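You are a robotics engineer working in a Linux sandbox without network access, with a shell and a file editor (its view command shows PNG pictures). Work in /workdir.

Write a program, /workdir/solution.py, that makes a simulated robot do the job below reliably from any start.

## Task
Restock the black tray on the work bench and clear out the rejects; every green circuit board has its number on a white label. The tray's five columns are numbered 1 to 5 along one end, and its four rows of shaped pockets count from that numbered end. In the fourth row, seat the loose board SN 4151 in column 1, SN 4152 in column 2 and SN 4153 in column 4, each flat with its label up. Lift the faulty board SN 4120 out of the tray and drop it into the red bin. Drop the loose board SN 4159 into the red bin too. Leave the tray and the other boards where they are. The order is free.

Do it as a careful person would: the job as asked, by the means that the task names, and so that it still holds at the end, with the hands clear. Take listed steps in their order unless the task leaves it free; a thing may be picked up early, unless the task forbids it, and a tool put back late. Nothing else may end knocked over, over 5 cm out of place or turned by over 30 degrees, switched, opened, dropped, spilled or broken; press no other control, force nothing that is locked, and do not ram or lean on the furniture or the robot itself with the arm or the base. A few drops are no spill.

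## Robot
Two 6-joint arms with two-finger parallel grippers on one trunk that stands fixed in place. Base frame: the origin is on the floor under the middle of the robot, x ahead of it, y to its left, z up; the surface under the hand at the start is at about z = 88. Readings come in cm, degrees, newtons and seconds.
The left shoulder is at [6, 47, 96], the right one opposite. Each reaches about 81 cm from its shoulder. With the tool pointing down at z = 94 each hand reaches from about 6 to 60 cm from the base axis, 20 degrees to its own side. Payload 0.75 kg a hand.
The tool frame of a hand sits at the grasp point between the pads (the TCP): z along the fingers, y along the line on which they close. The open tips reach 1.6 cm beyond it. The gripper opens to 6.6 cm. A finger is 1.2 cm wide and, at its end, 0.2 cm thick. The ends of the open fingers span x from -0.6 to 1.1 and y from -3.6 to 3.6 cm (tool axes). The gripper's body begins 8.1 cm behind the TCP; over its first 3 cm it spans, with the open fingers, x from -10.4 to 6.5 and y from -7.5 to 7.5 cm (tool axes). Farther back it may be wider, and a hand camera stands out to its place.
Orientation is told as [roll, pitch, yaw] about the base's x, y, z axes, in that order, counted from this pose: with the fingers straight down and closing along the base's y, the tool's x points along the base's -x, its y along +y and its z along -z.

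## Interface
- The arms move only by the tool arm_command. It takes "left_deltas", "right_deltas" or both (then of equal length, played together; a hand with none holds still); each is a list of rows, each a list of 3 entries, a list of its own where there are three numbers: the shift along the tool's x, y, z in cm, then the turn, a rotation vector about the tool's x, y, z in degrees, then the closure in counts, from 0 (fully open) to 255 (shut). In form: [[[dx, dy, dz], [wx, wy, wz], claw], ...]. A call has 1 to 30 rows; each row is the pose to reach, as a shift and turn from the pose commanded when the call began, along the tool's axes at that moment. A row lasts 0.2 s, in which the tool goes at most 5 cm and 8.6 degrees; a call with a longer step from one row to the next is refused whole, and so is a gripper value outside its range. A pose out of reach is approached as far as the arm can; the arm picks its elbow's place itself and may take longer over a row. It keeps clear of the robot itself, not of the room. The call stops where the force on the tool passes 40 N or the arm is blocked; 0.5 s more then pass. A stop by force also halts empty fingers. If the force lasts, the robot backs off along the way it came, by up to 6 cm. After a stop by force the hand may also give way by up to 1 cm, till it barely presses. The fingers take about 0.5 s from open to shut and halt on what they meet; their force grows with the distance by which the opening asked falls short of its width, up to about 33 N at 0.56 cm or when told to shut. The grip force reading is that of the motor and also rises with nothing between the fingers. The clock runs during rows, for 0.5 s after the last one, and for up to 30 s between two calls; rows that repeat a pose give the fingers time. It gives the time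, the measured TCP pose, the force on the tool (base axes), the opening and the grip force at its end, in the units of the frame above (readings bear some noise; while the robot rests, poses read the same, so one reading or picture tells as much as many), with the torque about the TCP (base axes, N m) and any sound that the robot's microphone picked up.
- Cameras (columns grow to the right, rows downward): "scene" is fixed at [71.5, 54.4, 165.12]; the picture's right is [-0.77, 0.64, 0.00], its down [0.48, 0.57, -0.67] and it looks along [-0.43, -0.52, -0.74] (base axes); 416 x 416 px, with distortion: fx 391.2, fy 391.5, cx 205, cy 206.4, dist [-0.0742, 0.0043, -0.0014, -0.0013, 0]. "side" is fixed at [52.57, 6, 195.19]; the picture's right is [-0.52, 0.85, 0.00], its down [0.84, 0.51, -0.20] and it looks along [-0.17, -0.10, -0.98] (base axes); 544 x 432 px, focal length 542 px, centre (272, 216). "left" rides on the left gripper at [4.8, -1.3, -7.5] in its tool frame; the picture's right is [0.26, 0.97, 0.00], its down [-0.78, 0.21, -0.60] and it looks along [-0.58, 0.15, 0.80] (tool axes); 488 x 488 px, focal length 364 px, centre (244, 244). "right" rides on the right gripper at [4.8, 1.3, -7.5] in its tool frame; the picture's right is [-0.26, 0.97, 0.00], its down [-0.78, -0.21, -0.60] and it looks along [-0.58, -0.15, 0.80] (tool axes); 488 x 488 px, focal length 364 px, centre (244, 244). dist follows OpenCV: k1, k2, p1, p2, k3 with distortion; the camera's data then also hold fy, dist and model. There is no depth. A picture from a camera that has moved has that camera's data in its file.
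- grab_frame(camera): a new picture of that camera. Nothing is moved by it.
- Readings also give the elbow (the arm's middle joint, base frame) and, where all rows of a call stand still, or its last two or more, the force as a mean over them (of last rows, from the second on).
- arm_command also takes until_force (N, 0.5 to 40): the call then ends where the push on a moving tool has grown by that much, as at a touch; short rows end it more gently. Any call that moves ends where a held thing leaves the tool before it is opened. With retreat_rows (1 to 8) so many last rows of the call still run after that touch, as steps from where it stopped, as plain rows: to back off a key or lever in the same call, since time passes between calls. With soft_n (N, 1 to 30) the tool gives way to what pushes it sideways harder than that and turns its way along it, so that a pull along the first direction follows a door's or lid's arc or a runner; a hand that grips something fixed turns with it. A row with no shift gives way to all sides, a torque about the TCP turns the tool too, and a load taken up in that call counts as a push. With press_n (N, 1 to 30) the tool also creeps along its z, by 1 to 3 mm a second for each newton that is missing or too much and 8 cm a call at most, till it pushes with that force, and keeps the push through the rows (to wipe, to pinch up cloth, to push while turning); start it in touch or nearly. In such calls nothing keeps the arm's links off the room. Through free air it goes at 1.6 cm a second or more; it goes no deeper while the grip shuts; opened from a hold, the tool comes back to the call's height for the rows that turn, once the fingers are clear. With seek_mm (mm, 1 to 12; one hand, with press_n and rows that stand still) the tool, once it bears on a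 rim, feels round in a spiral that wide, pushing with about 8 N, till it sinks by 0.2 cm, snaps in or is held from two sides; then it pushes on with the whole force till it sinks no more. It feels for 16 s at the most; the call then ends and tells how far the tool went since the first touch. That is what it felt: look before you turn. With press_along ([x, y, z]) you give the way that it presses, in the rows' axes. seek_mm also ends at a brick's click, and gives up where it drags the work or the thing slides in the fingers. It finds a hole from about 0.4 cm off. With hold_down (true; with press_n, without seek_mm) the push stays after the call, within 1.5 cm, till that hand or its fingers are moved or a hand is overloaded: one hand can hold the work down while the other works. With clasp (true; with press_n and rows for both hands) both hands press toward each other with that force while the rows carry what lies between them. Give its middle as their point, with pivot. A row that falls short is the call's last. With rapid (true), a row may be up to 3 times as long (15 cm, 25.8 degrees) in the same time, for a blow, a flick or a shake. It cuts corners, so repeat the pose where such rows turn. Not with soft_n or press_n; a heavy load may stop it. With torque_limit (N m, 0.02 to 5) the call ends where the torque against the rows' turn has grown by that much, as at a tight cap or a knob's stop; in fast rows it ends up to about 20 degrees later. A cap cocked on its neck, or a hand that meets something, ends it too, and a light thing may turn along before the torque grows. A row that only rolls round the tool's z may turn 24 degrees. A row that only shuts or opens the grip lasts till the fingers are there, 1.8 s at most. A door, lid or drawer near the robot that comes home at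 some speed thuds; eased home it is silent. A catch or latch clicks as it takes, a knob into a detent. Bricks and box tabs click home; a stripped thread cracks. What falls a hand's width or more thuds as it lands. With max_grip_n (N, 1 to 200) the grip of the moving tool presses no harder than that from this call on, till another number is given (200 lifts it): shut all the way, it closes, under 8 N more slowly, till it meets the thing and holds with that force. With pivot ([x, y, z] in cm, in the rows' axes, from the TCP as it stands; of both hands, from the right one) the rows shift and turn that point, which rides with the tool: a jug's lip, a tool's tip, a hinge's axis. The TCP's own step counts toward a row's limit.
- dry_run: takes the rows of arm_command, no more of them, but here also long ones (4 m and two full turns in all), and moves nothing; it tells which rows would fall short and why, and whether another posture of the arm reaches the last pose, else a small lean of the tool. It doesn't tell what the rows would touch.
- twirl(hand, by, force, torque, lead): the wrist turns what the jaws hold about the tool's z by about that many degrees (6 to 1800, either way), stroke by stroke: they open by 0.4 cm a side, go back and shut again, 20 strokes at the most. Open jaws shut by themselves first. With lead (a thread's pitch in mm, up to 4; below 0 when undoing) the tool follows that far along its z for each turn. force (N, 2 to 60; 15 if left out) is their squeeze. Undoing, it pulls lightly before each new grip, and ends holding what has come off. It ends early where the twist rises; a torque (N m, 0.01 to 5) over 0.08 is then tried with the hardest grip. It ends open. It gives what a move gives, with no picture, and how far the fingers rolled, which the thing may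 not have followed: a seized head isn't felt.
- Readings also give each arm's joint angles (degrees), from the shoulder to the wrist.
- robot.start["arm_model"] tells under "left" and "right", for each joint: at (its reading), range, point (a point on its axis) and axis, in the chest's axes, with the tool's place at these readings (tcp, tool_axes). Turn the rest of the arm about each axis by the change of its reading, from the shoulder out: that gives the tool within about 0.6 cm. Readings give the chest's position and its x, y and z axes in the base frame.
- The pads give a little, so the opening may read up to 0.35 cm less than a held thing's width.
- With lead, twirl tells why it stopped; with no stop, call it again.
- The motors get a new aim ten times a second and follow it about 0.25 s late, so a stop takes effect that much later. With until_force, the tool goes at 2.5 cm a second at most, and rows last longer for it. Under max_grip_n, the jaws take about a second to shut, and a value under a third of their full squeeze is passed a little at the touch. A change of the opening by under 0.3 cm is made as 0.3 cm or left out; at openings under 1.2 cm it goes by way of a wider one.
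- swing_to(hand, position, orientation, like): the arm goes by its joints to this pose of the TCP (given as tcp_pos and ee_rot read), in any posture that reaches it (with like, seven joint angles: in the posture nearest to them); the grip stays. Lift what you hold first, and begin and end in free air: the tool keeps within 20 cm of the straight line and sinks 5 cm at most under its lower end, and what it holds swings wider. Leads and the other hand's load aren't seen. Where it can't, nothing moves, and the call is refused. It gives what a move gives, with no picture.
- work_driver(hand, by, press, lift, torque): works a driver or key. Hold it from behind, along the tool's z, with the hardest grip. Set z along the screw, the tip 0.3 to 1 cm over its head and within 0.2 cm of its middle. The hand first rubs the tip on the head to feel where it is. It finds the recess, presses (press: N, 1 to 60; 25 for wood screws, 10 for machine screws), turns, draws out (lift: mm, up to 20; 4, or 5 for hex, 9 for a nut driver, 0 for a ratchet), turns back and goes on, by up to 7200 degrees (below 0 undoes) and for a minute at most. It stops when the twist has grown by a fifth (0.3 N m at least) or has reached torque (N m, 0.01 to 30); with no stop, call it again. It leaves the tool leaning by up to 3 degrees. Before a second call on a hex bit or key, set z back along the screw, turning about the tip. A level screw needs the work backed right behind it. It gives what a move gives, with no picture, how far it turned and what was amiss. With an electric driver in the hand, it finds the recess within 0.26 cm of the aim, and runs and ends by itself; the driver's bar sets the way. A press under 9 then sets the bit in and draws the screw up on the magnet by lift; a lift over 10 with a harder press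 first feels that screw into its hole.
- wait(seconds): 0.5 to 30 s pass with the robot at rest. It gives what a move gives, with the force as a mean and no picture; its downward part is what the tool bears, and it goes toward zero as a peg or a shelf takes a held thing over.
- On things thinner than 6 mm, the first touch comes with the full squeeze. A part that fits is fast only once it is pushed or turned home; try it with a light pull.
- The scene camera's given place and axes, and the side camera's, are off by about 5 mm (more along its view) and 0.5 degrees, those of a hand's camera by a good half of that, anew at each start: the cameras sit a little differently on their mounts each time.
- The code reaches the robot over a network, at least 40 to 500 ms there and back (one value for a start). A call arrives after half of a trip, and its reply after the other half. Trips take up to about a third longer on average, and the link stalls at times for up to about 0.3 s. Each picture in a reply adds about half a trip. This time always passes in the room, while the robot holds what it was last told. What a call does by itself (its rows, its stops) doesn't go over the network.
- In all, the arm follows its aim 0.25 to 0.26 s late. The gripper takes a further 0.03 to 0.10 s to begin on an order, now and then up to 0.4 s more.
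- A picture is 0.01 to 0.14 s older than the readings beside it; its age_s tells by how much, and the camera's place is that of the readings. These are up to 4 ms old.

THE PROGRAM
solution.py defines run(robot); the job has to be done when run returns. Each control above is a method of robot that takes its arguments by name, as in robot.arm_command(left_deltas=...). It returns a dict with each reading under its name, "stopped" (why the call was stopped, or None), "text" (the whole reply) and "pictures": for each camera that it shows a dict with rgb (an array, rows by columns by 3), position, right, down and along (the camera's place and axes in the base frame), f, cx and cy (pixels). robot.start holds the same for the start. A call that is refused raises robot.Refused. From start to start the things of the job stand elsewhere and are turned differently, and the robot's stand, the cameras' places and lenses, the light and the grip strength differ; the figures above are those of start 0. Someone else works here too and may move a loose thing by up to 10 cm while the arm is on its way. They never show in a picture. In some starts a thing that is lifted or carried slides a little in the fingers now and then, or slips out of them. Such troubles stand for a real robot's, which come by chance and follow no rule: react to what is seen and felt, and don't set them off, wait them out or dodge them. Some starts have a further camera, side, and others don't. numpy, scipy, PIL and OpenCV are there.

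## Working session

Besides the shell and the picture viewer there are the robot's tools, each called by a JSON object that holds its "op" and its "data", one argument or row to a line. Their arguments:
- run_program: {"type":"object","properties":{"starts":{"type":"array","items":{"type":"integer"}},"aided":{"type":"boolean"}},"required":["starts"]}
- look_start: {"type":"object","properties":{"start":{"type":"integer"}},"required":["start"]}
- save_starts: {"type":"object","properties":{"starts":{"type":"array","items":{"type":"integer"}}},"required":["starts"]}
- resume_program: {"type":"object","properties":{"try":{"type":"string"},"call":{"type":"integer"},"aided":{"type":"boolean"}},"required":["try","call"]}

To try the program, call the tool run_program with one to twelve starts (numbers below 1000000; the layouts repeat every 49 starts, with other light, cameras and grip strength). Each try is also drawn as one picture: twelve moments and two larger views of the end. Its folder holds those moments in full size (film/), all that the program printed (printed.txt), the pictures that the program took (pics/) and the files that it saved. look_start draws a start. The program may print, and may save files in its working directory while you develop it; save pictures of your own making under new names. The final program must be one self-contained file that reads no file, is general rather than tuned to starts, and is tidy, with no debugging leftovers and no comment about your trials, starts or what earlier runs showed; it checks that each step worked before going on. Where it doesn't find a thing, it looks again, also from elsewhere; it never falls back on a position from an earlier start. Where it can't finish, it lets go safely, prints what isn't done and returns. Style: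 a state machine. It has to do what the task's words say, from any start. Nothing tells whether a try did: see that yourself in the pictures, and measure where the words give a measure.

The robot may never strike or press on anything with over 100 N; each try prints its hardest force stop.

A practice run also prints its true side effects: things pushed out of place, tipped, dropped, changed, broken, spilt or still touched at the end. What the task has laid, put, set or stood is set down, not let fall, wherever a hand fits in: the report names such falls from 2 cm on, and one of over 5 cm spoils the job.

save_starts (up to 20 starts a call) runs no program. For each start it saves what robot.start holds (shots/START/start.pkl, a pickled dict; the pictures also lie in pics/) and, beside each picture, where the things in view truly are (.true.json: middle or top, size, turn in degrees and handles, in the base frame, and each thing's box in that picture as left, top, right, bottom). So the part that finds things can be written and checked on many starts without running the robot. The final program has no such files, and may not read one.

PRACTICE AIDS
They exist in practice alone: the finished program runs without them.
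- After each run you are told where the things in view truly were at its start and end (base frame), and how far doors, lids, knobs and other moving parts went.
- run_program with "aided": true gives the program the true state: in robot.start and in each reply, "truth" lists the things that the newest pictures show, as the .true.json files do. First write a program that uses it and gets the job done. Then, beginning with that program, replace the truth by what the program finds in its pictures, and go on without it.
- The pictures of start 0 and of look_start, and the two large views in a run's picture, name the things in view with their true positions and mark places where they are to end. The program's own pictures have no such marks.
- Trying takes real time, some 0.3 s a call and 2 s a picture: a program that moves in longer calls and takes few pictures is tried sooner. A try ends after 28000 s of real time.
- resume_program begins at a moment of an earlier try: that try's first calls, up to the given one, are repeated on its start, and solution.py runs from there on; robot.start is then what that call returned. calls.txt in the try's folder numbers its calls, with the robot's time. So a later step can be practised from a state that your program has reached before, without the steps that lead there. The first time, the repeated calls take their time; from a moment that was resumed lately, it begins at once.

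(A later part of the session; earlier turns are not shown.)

View /workdir/v/a.png

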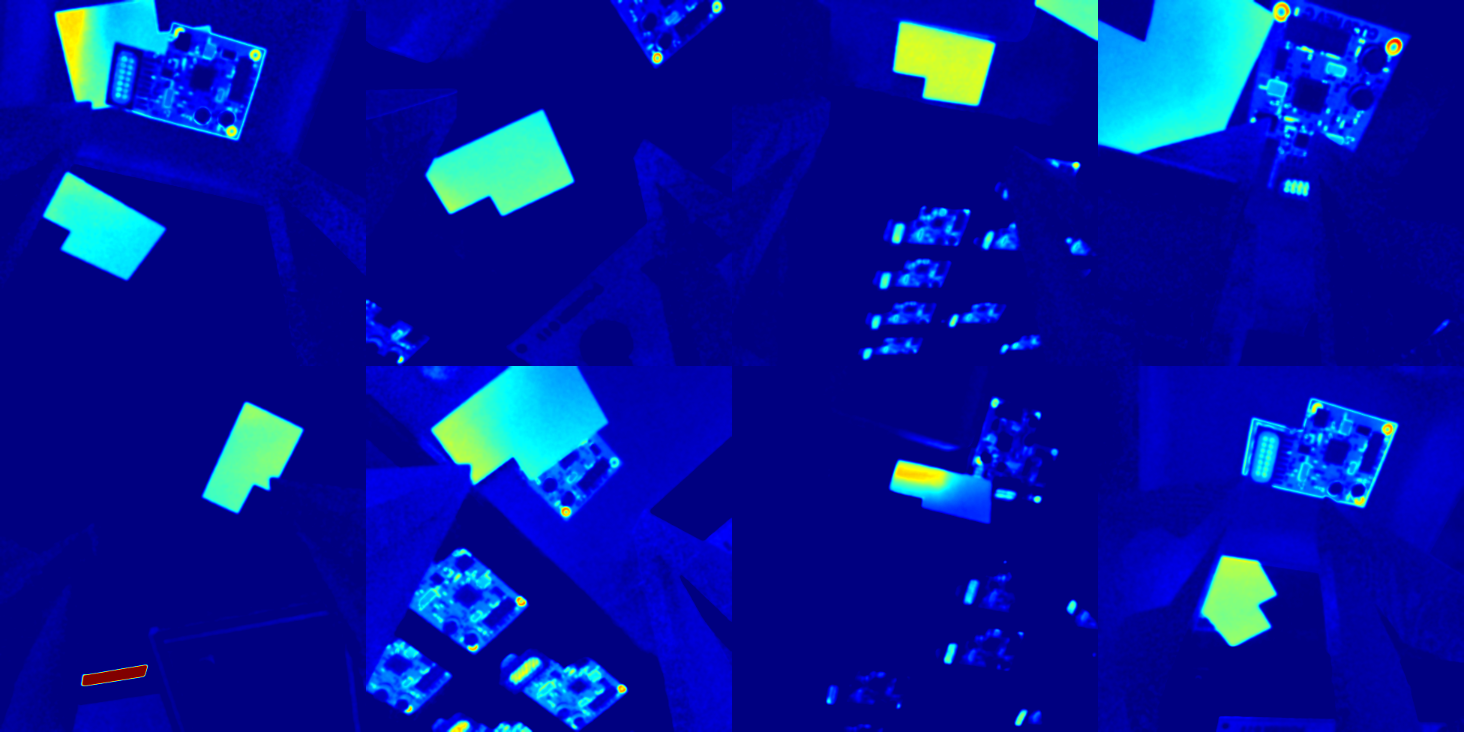

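```bash
cd /workdir && wc -l src/*.py && cat src/00_head.py src/10_geom.py src/20_view.py src/25_hand.py
```

```text
   24 src/00_head.py
  104 src/10_geom.py
  113 src/20_view.py
   58 src/25_hand.py
   58 src/28_label.py
  156 src/30_board.py
   92 src/40_tray.py
   76 src/45_bin.py
  231 src/50_arm.py
  182 src/60_scene.py
   94 src/65_grip.py
  507 src/70_job.py
 1695 total
"""Restocks the tray with three circuit boards and drops two rejects into the red bin.

The hand cameras find everything. The tray's pockets also serve to calibrate the arms' joints. Boards are held by their
connector, and each one is steered into its pocket with pictures that show the board and the pocket's rim together.
"""
import base64
import itertools
import math
from collections import namedtuple

import cv2
import numpy as np
from scipy.optimize import least_squares, minimize
from scipy.spatial.transform import Rotation

BIN = 'bin'
# Each board's number, whether it begins in the tray, and where it belongs: a pocket (row, column) or the bin.
ORDERS = [(4151, False, (4, 1)), (4152, False, (4, 2)), (4153, False, (4, 4)), (4159, False, BIN), (4120, True, BIN)]
BENCH = 88.0


class Setback(Exception):
    """A step didn't work."""

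# ---------------------------------------------------------------- geometry (cm, degrees)

def pose(R=None, p=(0, 0, 0)):
    T = np.eye(4)
    T[:3, :3] = np.eye(3) if R is None else R
    T[:3, 3] = p
    return T


def inv(T):
    return pose(T[:3, :3].T, -T[:3, :3].T @ T[:3, 3])


def apply(T, points):
    return np.asarray(points, float) @ T[:3, :3].T + T[:3, 3]


def turn(vector):
    """Rotation matrix of a rotation vector in degrees."""
    return cv2.Rodrigues(np.radians(np.asarray(vector, float)))[0]


def turn_vector(R):
    return Rotation.from_matrix(R[:3, :3]).as_rotvec(degrees=True)


def twist(v):
    """Pose of a small motion: three shifts, three turns in radians."""
    return pose(cv2.Rodrigues(np.asarray(v[3:6], float))[0], v[:3])


def flat(x, y, z, yaw):
    return pose(turn((0, 0, yaw)), (x, y, z))


def raised(T, height):
    return pose(T[:3, :3], T[:3, 3] + (0, 0, height))


def between(A, B, share):
    return pose(A[:3, :3] @ turn(share * turn_vector(A[:3, :3].T @ B[:3, :3])), A[:3, 3] + share * (B[:3, 3] - A[:3, 3]))


def rotation_of(axes):
    """The rotation whose x, y and z axes are these rounded rows."""
    u, _, v = np.linalg.svd(np.array(axes, float).T)
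    return u @ v


def yaw_of(T):
    return math.degrees(math.atan2(T[1, 0], T[0, 0]))


def tilt_of(T):
    return math.degrees(math.acos(np.clip(T[2, 2], -1, 1)))


def wrap(angle):
    return (angle + 180) % 360 - 180


def gap(A, B):
    """Distance and angle between two poses."""
    return np.linalg.norm(A[:3, 3] - B[:3, 3]), np.linalg.norm(turn_vector(A[:3, :3].T @ B[:3, :3]))


def box_corners(x0, x1, y0, y1, z0, z1):
    return np.array([(x, y, z) for x in (x0, x1) for y in (y0, y1) for z in (z0, z1)], float)


def beyond(*excess):
    """Distance from a region, given by how much points exceed each of its bounds; below zero inside it."""
    excess = np.array(excess)
    return np.linalg.norm(np.maximum(excess, 0), axis=0) + np.minimum(excess.max(axis=0), 0)


def box_distance(points, *bounds):
    """Distance of points from a box, or from a rectangle if there are only four bounds."""
    return beyond(*(np.maximum(low - x, x - high) for x, low, high in zip(np.transpose(points), bounds[::2], bounds[1::2])))


def wall_distance(points, outer, inner, top):
    """The least distance of points from the walls of an open box, on that side of them where the lowest point is."""
    flat_points = np.abs(points[:, :2])
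    if np.all(flat_points[points[:, 2].argmin()] < np.add(outer, inner) / 2):
        beside = -beyond(*(flat_points - inner).T)
    else:
        beside = beyond(*(flat_points - outer).T)
    return beyond(beside, points[:, 2] - top).min()


def level_distance(a, b):
    return math.hypot(a[0] - b[0], a[1] - b[1])


def blur(image, sigma):
    return cv2.GaussianBlur(image, (0, 0), sigma) if sigma > 0.3 else image


def fill_hull(mask, pixels, value):
    pixels = np.clip(np.asarray(pixels), -1e4, 1e4)
    cv2.fillConvexPoly(mask, cv2.convexHull(np.round(pixels * 16).astype(np.int32)), value, shift=4)


# ---------------------------------------------------------------- pictures

class View:
    """One picture, without distortion. `camera` is its pose in the base frame, as far as it is known."""

    def __init__(self, picture):
        self.K = np.array([[picture['f'], 0, picture['cx'] - 0.5],
                           [0, picture.get('fy', picture['f']), picture['cy'] - 0.5], [0, 0, 1.0]])
        rgb = np.ascontiguousarray(picture['rgb'])
        if picture.get('dist') is not None:
            rgb = cv2.undistort(rgb, self.K, np.asarray(picture['dist'], float))
        self.rgb = rgb.astype(np.float32)
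        self.size = rgb.shape[1], rgb.shape[0]
        axes = np.array([picture['right'], picture['down'], picture['along']], float).T
        self.camera = pose(Rotation.from_matrix(axes).as_matrix(), picture['position'])
        self.clear = np.ones(rgb.shape[:2], np.uint8)
        self.features = features(self.rgb)
        self.green = (blur(self.features[..., 1], 3) > 0.035).astype(np.uint8)

    def pixels(self, points):
        """Pixels of points that are given in the camera's frame."""
        q = np.asarray(points) @ self.K.T
        return q[..., :2] / np.maximum(q[..., 2:], 0.05)

    def inside(self, pixels, border=0):
        return np.all((pixels >= border) & (pixels <= np.array(self.size) - 1 - border), axis=-1)

    def on_level(self, pixels, z):
        """Where the rays through these pixels meet the height z."""
        rays = np.c_[pixels, np.ones(len(pixels))] @ (self.camera[:3, :3] @ np.linalg.inv(self.K)).T
        return self.camera[:3, 3] + rays * ((z - self.camera[2, 3]) / np.minimum(rays[:, 2], -1e-3))[:, None]

    def rectify(self, image, T, grid, mode=cv2.INTER_LINEAR):
        """Resamples a picture on a grid in the plane z = 0 of the pose T (camera frame)."""
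        H = self.K @ T[:3, [0, 1, 3]] @ grid.to_plane
        return cv2.warpPerspective(image, H, grid.size, flags=mode | cv2.WARP_INVERSE_MAP)

    def green_area(self, T, x, y):
        """How many square cm of a rectangle with these half sides, about the pose T (base frame), look like a board."""
        return self.rectify(self.clear * self.green, inv(self.camera) @ T, Grid(-x, x, -y, y, 4), cv2.INTER_NEAREST).sum() / 16


class Grid:
    """Samples of a plane: rows run along its x, columns along its y."""

    def __init__(self, x0, x1, y0, y1, per_cm):
        self.per_cm = per_cm
        self.size = round((y1 - y0) * per_cm), round((x1 - x0) * per_cm)
        step = 1 / per_cm
        self.to_plane = np.array([[0, step, x0 + step / 2], [step, 0, y0 + step / 2], [0, 0, 1]])
        self.y, self.x = np.meshgrid(y0 + step * (np.arange(self.size[0]) + 0.5),
                                     x0 + step * (np.arange(self.size[1]) + 0.5))

    def pixels(self, points):
        return (np.asarray(points)[:, 1::-1] - self.to_plane[1::-1, 2]) * self.per_cm


def features(rgb):
    """Two channels that depend little on the light: log brightness and greenness."""
    r, g, b = cv2.split(rgb)
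    total = r + g + b
    return cv2.merge([np.log(total / 3 + 12), np.clip((g - (r + 3 * b) / 4) / (total + 90), 0, 0.12)])


def find_edges(view, image, T, points, tangents, reach):
    """Looks, across each model edge, for the step from dark (left of the tangent) to bright.

    Gives the pixels found, the edges' normals in the picture and the heights of the steps."""
    at = view.pixels(apply(T, points))
    along = view.pixels(apply(T, points + 0.02 * tangents)) - at
    along /= np.linalg.norm(along, axis=1, keepdims=True) + 1e-9
    normals = np.c_[-along[:, 1], along[:, 0]]
    steps = np.arange(-reach - 3, reach + 4)
    line = at[:, None] + steps[:, None] * normals[:, None]
    profile = np.mean([np.exp(cv2.remap(image, (line + k * along[:, None]).astype(np.float32), None, cv2.INTER_LINEAR))
                       for k in (-1.5, 0, 1.5)], axis=0)
    bright, dark = profile[:, 3:-1] + 0.5 * profile[:, 4:], profile[:, 1:-3] + 0.5 * profile[:, :-4]
    before, peak, after = ((bright - dark)[:, k:k + 2 * reach + 1] for k in range(3))
    step = np.log(bright / dark)[:, 1:-1] * (peak >= np.maximum(before, after))
    k = np.argmax(np.minimum(step, 0.3 + 0.1 * step) * (1 - 0.5 * (steps[3:-3] / reach) ** 2), axis=1)
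    before, peak, after, step = (a[np.arange(len(k)), k] for a in (before, peak, after, step))
    offset = steps[k + 3] + np.clip(0.5 * (before - after) / np.minimum(before - 2 * peak + after, -1e-6), -1, 1)
    return at + offset[:, None] * normals, normals, step


def fit_edges(view, image, T, points, tangents, reaches, prior, shown):
    """Refines the pose T (camera frame) of an edge model; `shown` tells which of its points can be seen.

    Gives the pose, the points that were looked for, those that were found, and the pose's information matrix."""
    looked = found = np.zeros(len(points), bool)
    A = np.zeros((6, 6))
    for reach in reaches:
        looked = shown(T)
        found = np.zeros(len(points), bool)
        if looked.sum() < 12:
            break
        model = points[looked]
        target, normals, step = find_edges(view, image, T, model, tangents[looked], reach)
        for scale in (reach, 0.5 * reach, 0.3 * reach):
            P = apply(T, model)
            at = view.pixels(P)
            error = np.sum((target - at) * normals, axis=1)
            weight = np.clip(step / 0.25, 0, 1) * np.clip(1 - (error / max(scale, 1.2)) ** 2, 0, 1) ** 2
            d = (normals @ view.K[:2] - np.outer(np.sum(normals * at, axis=1), [0, 0, 1])) / P[:, 2:] @ T[:3, :3]
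            J = np.c_[d, np.cross(model, d)]
            A = (J.T * weight) @ J / max(scale / 2, 1) ** 2
            off = inv(T) @ prior[0]
            b = J.T @ (weight * error) / max(scale / 2, 1) ** 2 + prior[1] @ np.r_[off[:3, 3], np.radians(turn_vector(off))]
            T = T @ twist(np.linalg.solve(A + prior[1], b))
        found[looked] = (step > 0.1) & (np.abs(error) < 1.2)
    return T, looked, found, A


# ---------------------------------------------------------------- the hand (tool frame)

FULL_OPENING, EMPTY = 6.6, 0.6         # shut fingers hold no connector below the second opening
TIP = np.array([0.37, 0, 1.66])
WRIST = np.array([0, 0, -20.0])
# Sections of a finger: z, its span in x, and its span in y counted from half the opening.
FINGER = [(1.66, -0.2, 0.95, 0.0, 0.22), (-2.2, -1.4, 2.1, 0.28, 2.1), (-4.6, -2.2, 3.3, 0.4, 2.7),
          (-6.0, -2.3, 2.8, 0.4, 2.7)]
FINGER_CORNERS = np.array([(x, y, z) for z, x0, x1, y0, y1 in FINGER for x in (x0, x1) for y in (y0, y1)])
FINGER_EDGES = np.vstack([(1 - u) * FINGER_CORNERS[:-4] + u * FINGER_CORNERS[4:] for u in np.r_[0:0.25:0.02, 0.3:1:7j]])
# Faces of the gripper's body that look toward the fingertips: spans in x and y, and z.
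BODY_FACES = [(-2.7, 2.7, -7.5, 7.5, -8.0), (3.0, 6.5, -3.0, 3.0, -6.5), (-10.4, -4.0, -4.5, 4.5, -9.5)]
BODY = np.array([(x, y, z) for x0, x1, y0, y1, z in BODY_FACES
                 for x in np.linspace(x0, x1, 5) for y in np.linspace(y0, y1, 11)])
MOUNTS = {'left': pose(turn((-31.164, -23.989, 72.442)), (4.82, -1.29, -7.45)),
          'right': pose(turn((-25.691, -33.379, 100.8)), (4.82, 1.29, -7.45))}


def downward(pitch, yaw):
    """Orientation of a tool that points down; with a pitch above zero its camera looks more steeply."""
    return turn((0, 0, yaw)) @ turn((0, pitch, 0)) @ np.diag([-1.0, 1, -1])


def finger_points(opening, side, points):
    return (points + (0, opening / 2, 0)) * (1, side, 1)


def hand_points(opening):
    """Points on the gripper's body and on the edges of the fingers."""
    return np.vstack([BODY] + [finger_points(opening, side, FINGER_EDGES) for side in (-1, 1)])


def hide_fingers(view, mount, opening):
    """Marks the fingers in a hand camera's picture; `mount` is the camera's pose in the tool frame."""
    for side in (-1, 1):
        corners = finger_points(opening, side, FINGER_CORNERS)
        for k in range(0, len(corners) - 4, 4):
            fill_hull(view.clear, view.pixels(apply(inv(mount), corners[k:k + 8])), 0)
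    view.clear = cv2.erode(view.clear, np.ones((9, 9), np.uint8))


def fit_mount(views, mount):
    """The camera's pose on the hand, from the outline of the open fingers; None if that isn't clear."""
    weights = [np.exp(4 * (blur(view.features[..., 0], 12) - 5)) for view in views]
    backlit = sum(w * view.features[..., 0] for w, view in zip(weights, views)) / sum(weights)
    points, tangents = [], []
    for side in (-1, 1):
        back, front = np.array([(-0.15, side * 3.32, 1.66), (0.9, side * 3.32, 1.66)])
        flank = (0.78, side * 0.84, -3) if side * mount[1, 3] > 0 else (0.89, side * 0.22, -3)
        for a, b in ((back + (-0.89, side * 0.22, -3), back), (back, front), (front, front + flank)):
            points += [a + u * (b - a) for u in np.linspace(0.12, 0.88, 12)]
            tangents += [side * (a - b) / np.linalg.norm(a - b)] * 12
    points, tangents = np.array(points), np.array(tangents)
    prior = inv(mount), np.diag([1 / 0.3 ** 2] * 3 + [1 / 0.004 ** 2] * 3)
    fits = [fit_edges(views[0], backlit, flat(x, y, 0, 0) @ inv(mount), points, tangents, (16, 10, 6, 4, 3), prior,
                      lambda T: np.ones(len(points), bool)) for x, y in itertools.product(np.linspace(-0.7, 0.7, 5), repeat=2)]
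    T, _, found, _ = max(fits, key=lambda fit: fit[2].sum())
    return inv(T) if found.reshape(6, 12).mean(axis=1).min() > 0.6 else None
```

```bash
cd /workdir && cat src/28_label.py src/30_board.py
```

```text
# ---------------------------------------------------------------- the label

SIX = [(9.2, 11.4), (8, 13.1), (6.1, 13.5), (3.3, 12.2), (2, 7), (2.9, 2), (5.9, 0.6), (8.6, 1.7), (9.6, 4.6), (8.6, 7.3),
       (6.1, 8.3), (3.4, 7.4), (2.1, 5.3)]
DIGIT_STROKES = [      # in a cell 11.4 wide; the digits are 14.1 high
    [(5.7, 0.6), (2.8, 2), (1.7, 7), (2.8, 12.1), (5.7, 13.5), (8.6, 12.1), (9.7, 7), (8.6, 2), (5.7, 0.6)],
    [(2.3, 10.9), (6.05, 13.5), (6.05, 0.7), (2.2, 0.7), (9.8, 0.7)],
    [(2.1, 10.6), (3.2, 12.7), (5.7, 13.5), (8.2, 12.7), (9.2, 10.3), (8.2, 7.7), (3.5, 3.6), (1.9, 0.7), (9.7, 0.7)],
    [(2, 10.8), (3.1, 12.8), (5.7, 13.5), (8.2, 12.7), (9.2, 10.5), (8, 8.2), (4.9, 7.2), (8.4, 6.3), (9.6, 3.9), (8.4, 1.4),
     (5.7, 0.6), (2.9, 1.4), (1.7, 3.3)],
    [(7.9, 0.6), (7.9, 13.5), (1.2, 3.9), (10.2, 3.9)],
    [(9, 13.3), (2.9, 13.3), (2.3, 7), (4, 8.1), (6, 8.4), (8.6, 7.3), (9.6, 4.6), (8.5, 1.7), (5.6, 0.6), (3, 1.2), (1.8, 2.8)],
    SIX,
    [(1.7, 13.3), (9.6, 13.3), (6.3, 7.5), (4.9, 3.4), (4.6, 0.6)],
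    [(5.7, 7.3), (3.1, 8.3), (2.2, 10.6), (3.2, 12.8), (5.7, 13.5), (8.2, 12.8), (9.2, 10.6), (8.3, 8.3), (5.7, 7.3), (2.8, 6.3),
     (1.8, 3.9), (2.8, 1.4), (5.7, 0.6), (8.6, 1.4), (9.6, 3.9), (8.6, 6.3), (5.7, 7.3)],
    [(11.4 - x, 14.1 - y) for x, y in SIX]]
LABEL = (3.6, 1.2, 0)
LABEL_GRID = Grid(3.25, 3.925, 0.5, 2.025, 40)
DIGIT_PITCH = 13       # samples of that grid


def digit_pictures(sigma):
    pictures = []
    for stroke in DIGIT_STROKES:
        paper = np.full((170, 194), 255, np.uint8)
        cv2.polylines(paper, [np.int32([(40 + 10 * x, 156 - 10 * y) for x, y in stroke])], False, 0, 16)
        small = cv2.resize(paper.astype(np.float32), (22, 19), interpolation=cv2.INTER_AREA)
        pictures.append(blur(small, sigma)[:, 5:17].copy())
    return pictures


DIGITS = [digit_pictures(sigma) for sigma in (0.9, 1.3, 1.8)]


def read_label(view, T):
    """Evidence for the ten digits in each of the four places of a label; T is the board's pose (camera frame)."""
    worth = min((28 - np.linalg.norm(apply(T, LABEL)) * 364 / view.K[0, 0]) / 8, 1.5)
    if worth <= 0 or view.rectify(view.clear, T, LABEL_GRID, cv2.INTER_NEAREST).min() == 0:
        return np.zeros((4, 10))
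    label = view.rectify(view.rgb, T, LABEL_GRID, cv2.INTER_CUBIC).mean(axis=2)
    readings = []
    for digits in DIGITS:
        match = np.stack([cv2.matchTemplate(label, digit, cv2.TM_CCOEFF_NORMED) for digit in digits])
        shifts = match.shape[2] - 3 * DIGIT_PITCH
        places = np.stack([match[:, :, k * DIGIT_PITCH:k * DIGIT_PITCH + shifts] for k in range(4)])
        total = places.max(axis=1).mean(axis=0)
        row, shift = np.unravel_index(total.argmax(), total.shape)
        readings.append(places[:, :, row, max(shift - 1, 0):shift + 2].max(axis=2))
    scores = max(readings, key=lambda reading: reading.max(axis=1).mean())
    return -np.log(1.02 - scores) * worth * (scores.max(axis=1).min() > 0.68)


def number_from(evidence):
    """The number that the evidence shows, or None while a digit is in doubt."""
    second, best = np.sort(evidence, axis=1)[:, -2:].T
    return int(evidence.argmax(axis=1) @ [1000, 100, 10, 1]) if (best - second).min() > 0.4 else None

# ---------------------------------------------------------------- the circuit board
# Board frame: origin in the middle of the top face, x from the connector to the label, z up.

BOARD_OUTLINE = np.array([(-4.6, -2.9), (4.6, -2.9), (4.6, 2.9), (-1.4, 2.9), (-1.4, 1.0), (-4.6, 1.0)])
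BOARD_CORNERS = np.c_[BOARD_OUTLINE, np.zeros(6)]
BOARD_THICKNESS = 0.16
BOARD_BOX = box_corners(-4.6, 4.6, -2.9, 2.9, -BOARD_THICKNESS, 1.2)
CONNECTOR = (-4.27, -2.56, -2.7, 0.87, 0, 1.2)
TALL_PARTS = [CONNECTOR, (-2.56, -1.95, -2.4, 0.5, 0, 0.7), (1.3, 2.3, -2.4, -1.4, 0, 1.0), (2.9, 3.9, -2.2, -1.2, 0, 1.0)]
LOW_PARTS = [(-0.85, -0.35, -2.05, -0.85, 0, 0.25), (-1.35, -0.6, -0.3, 0.25, 0, 0.3), (-0.92, -0.05, 1.42, 2.52, 0, 0.35),
             (0.65, 1.72, -0.25, 0.8, 0, 0.15), (0.92, 1.52, 1.47, 2.28, 0, 0.35), (1.98, 2.88, 1.76, 2.23, 0, 0.35),
             (2.43, 2.82, -0.82, -0.05, 0, 0.2)]
FACE_GRID = Grid(-5.1, 5.1, -3.4, 3.4, 15)
COARSE = [(5.0, 24, 4, 12), (2.5, 14, 3, 10)]     # stages of alignment: blur, window, stride, rounds
FINE = [(1.3, 8, 2, 8), (0.6, 5, 1, 8)]

Sighting = namedtuple('Sighting', 'pose match share')


class BoardFinder:
    """Finds boards in a picture by laying the picture of a board's top face over it."""

    def __init__(self):
        face = cv2.imdecode(np.frombuffer(base64.b64decode(BOARD_FACE), np.uint8), cv2.IMREAD_COLOR)
        self.face = features(face[..., ::-1].astype(np.float32))
        body = np.zeros(self.face.shape[:2], np.uint8)
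        cv2.fillPoly(body, [np.round(FACE_GRID.pixels(BOARD_OUTLINE) * 16).astype(np.int32)], 1, shift=4)
        self.body = cv2.erode(body, np.ones((3, 3), np.uint8))
        self.kernels = [(yaw, self.kernel(yaw)) for yaw in range(0, 360, 15)]

    def kernel(self, yaw):
        """Matched filter for a turned board, at 3 samples a cm; a perfect match gives about 1."""
        grid = Grid(-6.5, 6.5, -6.5, 6.5, 3)
        H = np.linalg.inv(FACE_GRID.to_plane) @ flat(0, 0, 0, -yaw)[:3, :3] @ grid.to_plane
        face, body = (cv2.warpPerspective(blur(a, 3), H, grid.size, flags=cv2.INTER_LINEAR | cv2.WARP_INVERSE_MAP)
                      for a in (self.face, self.body.astype(np.float32)))
        around = cv2.dilate(body, np.ones((5, 5)))
        dark = (face[..., 0] - (face[..., 0] * body).sum() / body.sum()) * (body > 0.9)
        dark -= dark.sum() * body / body.sum()
        green = (face[..., 1] - 0.8 * (face[..., 1] * around).sum() / around.sum()) * around
        return cv2.merge([0.5 * dark / (dark ** 2).sum(), 0.5 * green / (green * face[..., 1]).sum()])

    def usable(self, view, T, fine):
        """Per channel, the samples of the face that this picture shows undisturbed."""
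        eye = inv(T)[:3, 3]
        seen = view.rectify(view.clear, T, FACE_GRID, cv2.INTER_NEAREST)
        level = np.ones_like(seen)
        for part in TALL_PARTS + LOW_PARTS if fine else TALL_PARTS[2:]:
            c = box_corners(*part)
            fill_hull(level, FACE_GRID.pixels(c + (c - eye) * c[:, 2:] / (eye[2] - c[:, 2:])), 0)
        if fine:
            inner = seen * cv2.erode(level, np.ones((2, 2), np.uint8)) * self.body
            return cv2.merge([inner, inner]).astype(np.float32)
        return cv2.merge([seen * level * self.body * (FACE_GRID.x > -2.0).astype(np.uint8), seen * level]).astype(np.float32)

    @staticmethod
    def contrast(image, mask, sigma, window, stride):
        """Band-passed copy of an image with the same contrast everywhere; only masked samples count."""
        def shrink(a):
            return blur(a, sigma)[::stride, ::stride]

        def mean(a):
            return blur(a * weight, window / stride) / (blur(weight, window / stride) + 1e-4)
        weight = shrink(mask)
        band = shrink(image * mask) / (weight + 1e-4)
        band -= mean(band)
        return band / np.sqrt(mean(band ** 2) + np.float32([0.03, 0.006]) ** 2), weight

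    def align(self, view, T, stages, prior=None):
        """Refines a board's pose T (camera frame). Gives the pose, the match (-1 to 1) and the share in view.

        `prior` is a pose and six weights that hold the result near it."""
        match = share = 0.0
        for sigma, window, stride, rounds in stages:
            eye = inv(T)[:3, 3]
            if T[2, 3] < 4 or eye[2] < max(2.5, 0.2 * np.linalg.norm(eye)):
                return T, -1.0, 0.0
            fine = stride == 1
            mask = self.usable(view, T, fine)
            share = float((view.rectify(view.clear, T, FACE_GRID, cv2.INTER_NEAREST) * self.body).sum() / self.body.sum())
            if share < 0.12:
                return T, -1.0, share
            coarseness = FACE_GRID.per_cm * T[2, 3] / view.K[0, 0]
            source = blur(view.features, 0.4 / coarseness)
            model, weight = self.contrast(self.face, mask, math.hypot(sigma, 0.6 * coarseness), window, stride)
            use = weight > 0.6
            x, y = FACE_GRID.x[::stride, ::stride, None], FACE_GRID.y[::stride, ::stride, None]
            for _ in range(rounds):
                seen, _ = self.contrast(view.rectify(source, T, FACE_GRID), mask, sigma, window, stride)
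                error = (model - seen) * use
                trust = use * np.float32([1, 0.3 if fine else 1]) / (1 + (blur(error ** 2, 1.5 + 2 / stride) / 0.6) ** 2)
                gx, gy = np.gradient((model + seen) * (0.5 * FACE_GRID.per_cm / stride), axis=(0, 1))
                eye = inv(T)[:3, 3]
                gz = (gx * (x - eye[0]) + gy * (y - eye[1])) / eye[2]
                J = np.stack([gx, gy, gz, gz * y, -gz * x, gy * x - gx * y], -1)[use]
                weighted = J * trust[use][:, None]
                A, b = weighted.T @ J + np.diag([1, 1, 1, 30, 30, 30]), weighted.T @ error[use]
                if prior is not None:
                    off = inv(T) @ prior[0]
                    A += np.diag(prior[1])
                    b += prior[1] * np.r_[off[:3, 3], np.radians(turn_vector(off))]
                step = np.linalg.solve(A, b)
                step /= max(1, np.abs(step[:3]).max() / 1.0, np.abs(step[3:]).max() / 0.15)
                T = T @ twist(step)
                if np.abs(step[:3]).max() + 4 * np.abs(step[3:]).max() < 0.004 * stride ** 2:
                    break
            channel = use & np.array([True, not fine])
            a, b = model[channel], seen[channel]
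            match = float(a @ b / (np.linalg.norm(a) * np.linalg.norm(b) + 1e-6))
        return T, match, share

    def measure(self, view, T, prior=None):
        """The board near the pose T (camera frame) as a Sighting, or None."""
        T, match, _ = self.align(view, T, COARSE, prior)
        if match < 0.45:
            return None
        return self.refine(view, T, prior)

    def refine(self, view, T, prior=None):
        T, match, share = self.align(view, T, FINE, prior)
        return Sighting(T, match, share) if match > 0.55 else None

    def guesses(self, view, z, reach=48):
        """Likely poses (base frame) of boards that lie about level at the height z, the best first."""
        x, y = view.camera[:2, 3]
        grid = Grid(x - reach, x + reach, y - reach, y + reach, 3)
        T = inv(view.camera) @ flat(0, 0, z, 0)
        ahead = (T[2, 0] * grid.x + T[2, 1] * grid.y + T[2, 3]) > 5
        seen = view.rectify(view.clear, T, grid, cv2.INTER_NEAREST) * ahead
        top = view.rectify(blur(view.features, 40 / (view.camera[2, 3] - z)), T, grid)
        green = top[..., 1] * seen
        dark = (top[..., 0] - blur(top[..., 0] * seen, 5) / (blur(seen.astype(np.float32), 5) + 1e-3)) * seen
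        best, best_yaw = np.zeros(seen.shape, np.float32), np.zeros(seen.shape)
        for yaw, kernel in self.kernels:
            score = cv2.filter2D(green, -1, kernel[..., 1]) + cv2.filter2D(dark * (blur(green, 3) > 0.015), -1, kernel[..., 0])
            best_yaw[score > best] = yaw
            best = np.maximum(best, score)
        peaks = np.argwhere((best == cv2.dilate(best, np.ones((9, 9)))) & (best > 0.12) & (blur(green, 4) > 0.015))
        peaks = sorted(map(tuple, peaks), key=lambda at: -best[at])[:24]
        return [flat(grid.x[at], grid.y[at], z, best_yaw[at]) for at in peaks]

    def search(self, view, heights):
        """All boards in a picture, as Sightings."""
        found = []
        for z in heights:
            for guess in self.guesses(view, z):
                if any(np.linalg.norm(view.pixels(s.pose[:3, 3]) - view.pixels((inv(view.camera) @ guess)[:3, 3]))
                       < 2.5 * view.K[0, 0] / s.pose[2, 3] for s in found):
                    continue
                for yaw in (0, 180, 25, -25):
                    sighting = self.measure(view, inv(view.camera) @ guess @ flat(0, 0, 0, yaw))
                    if sighting:
                        if all(gap(sighting.pose, s.pose)[0] > 2.5 for s in found):
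                            found.append(sighting)
                        break
        return found
```

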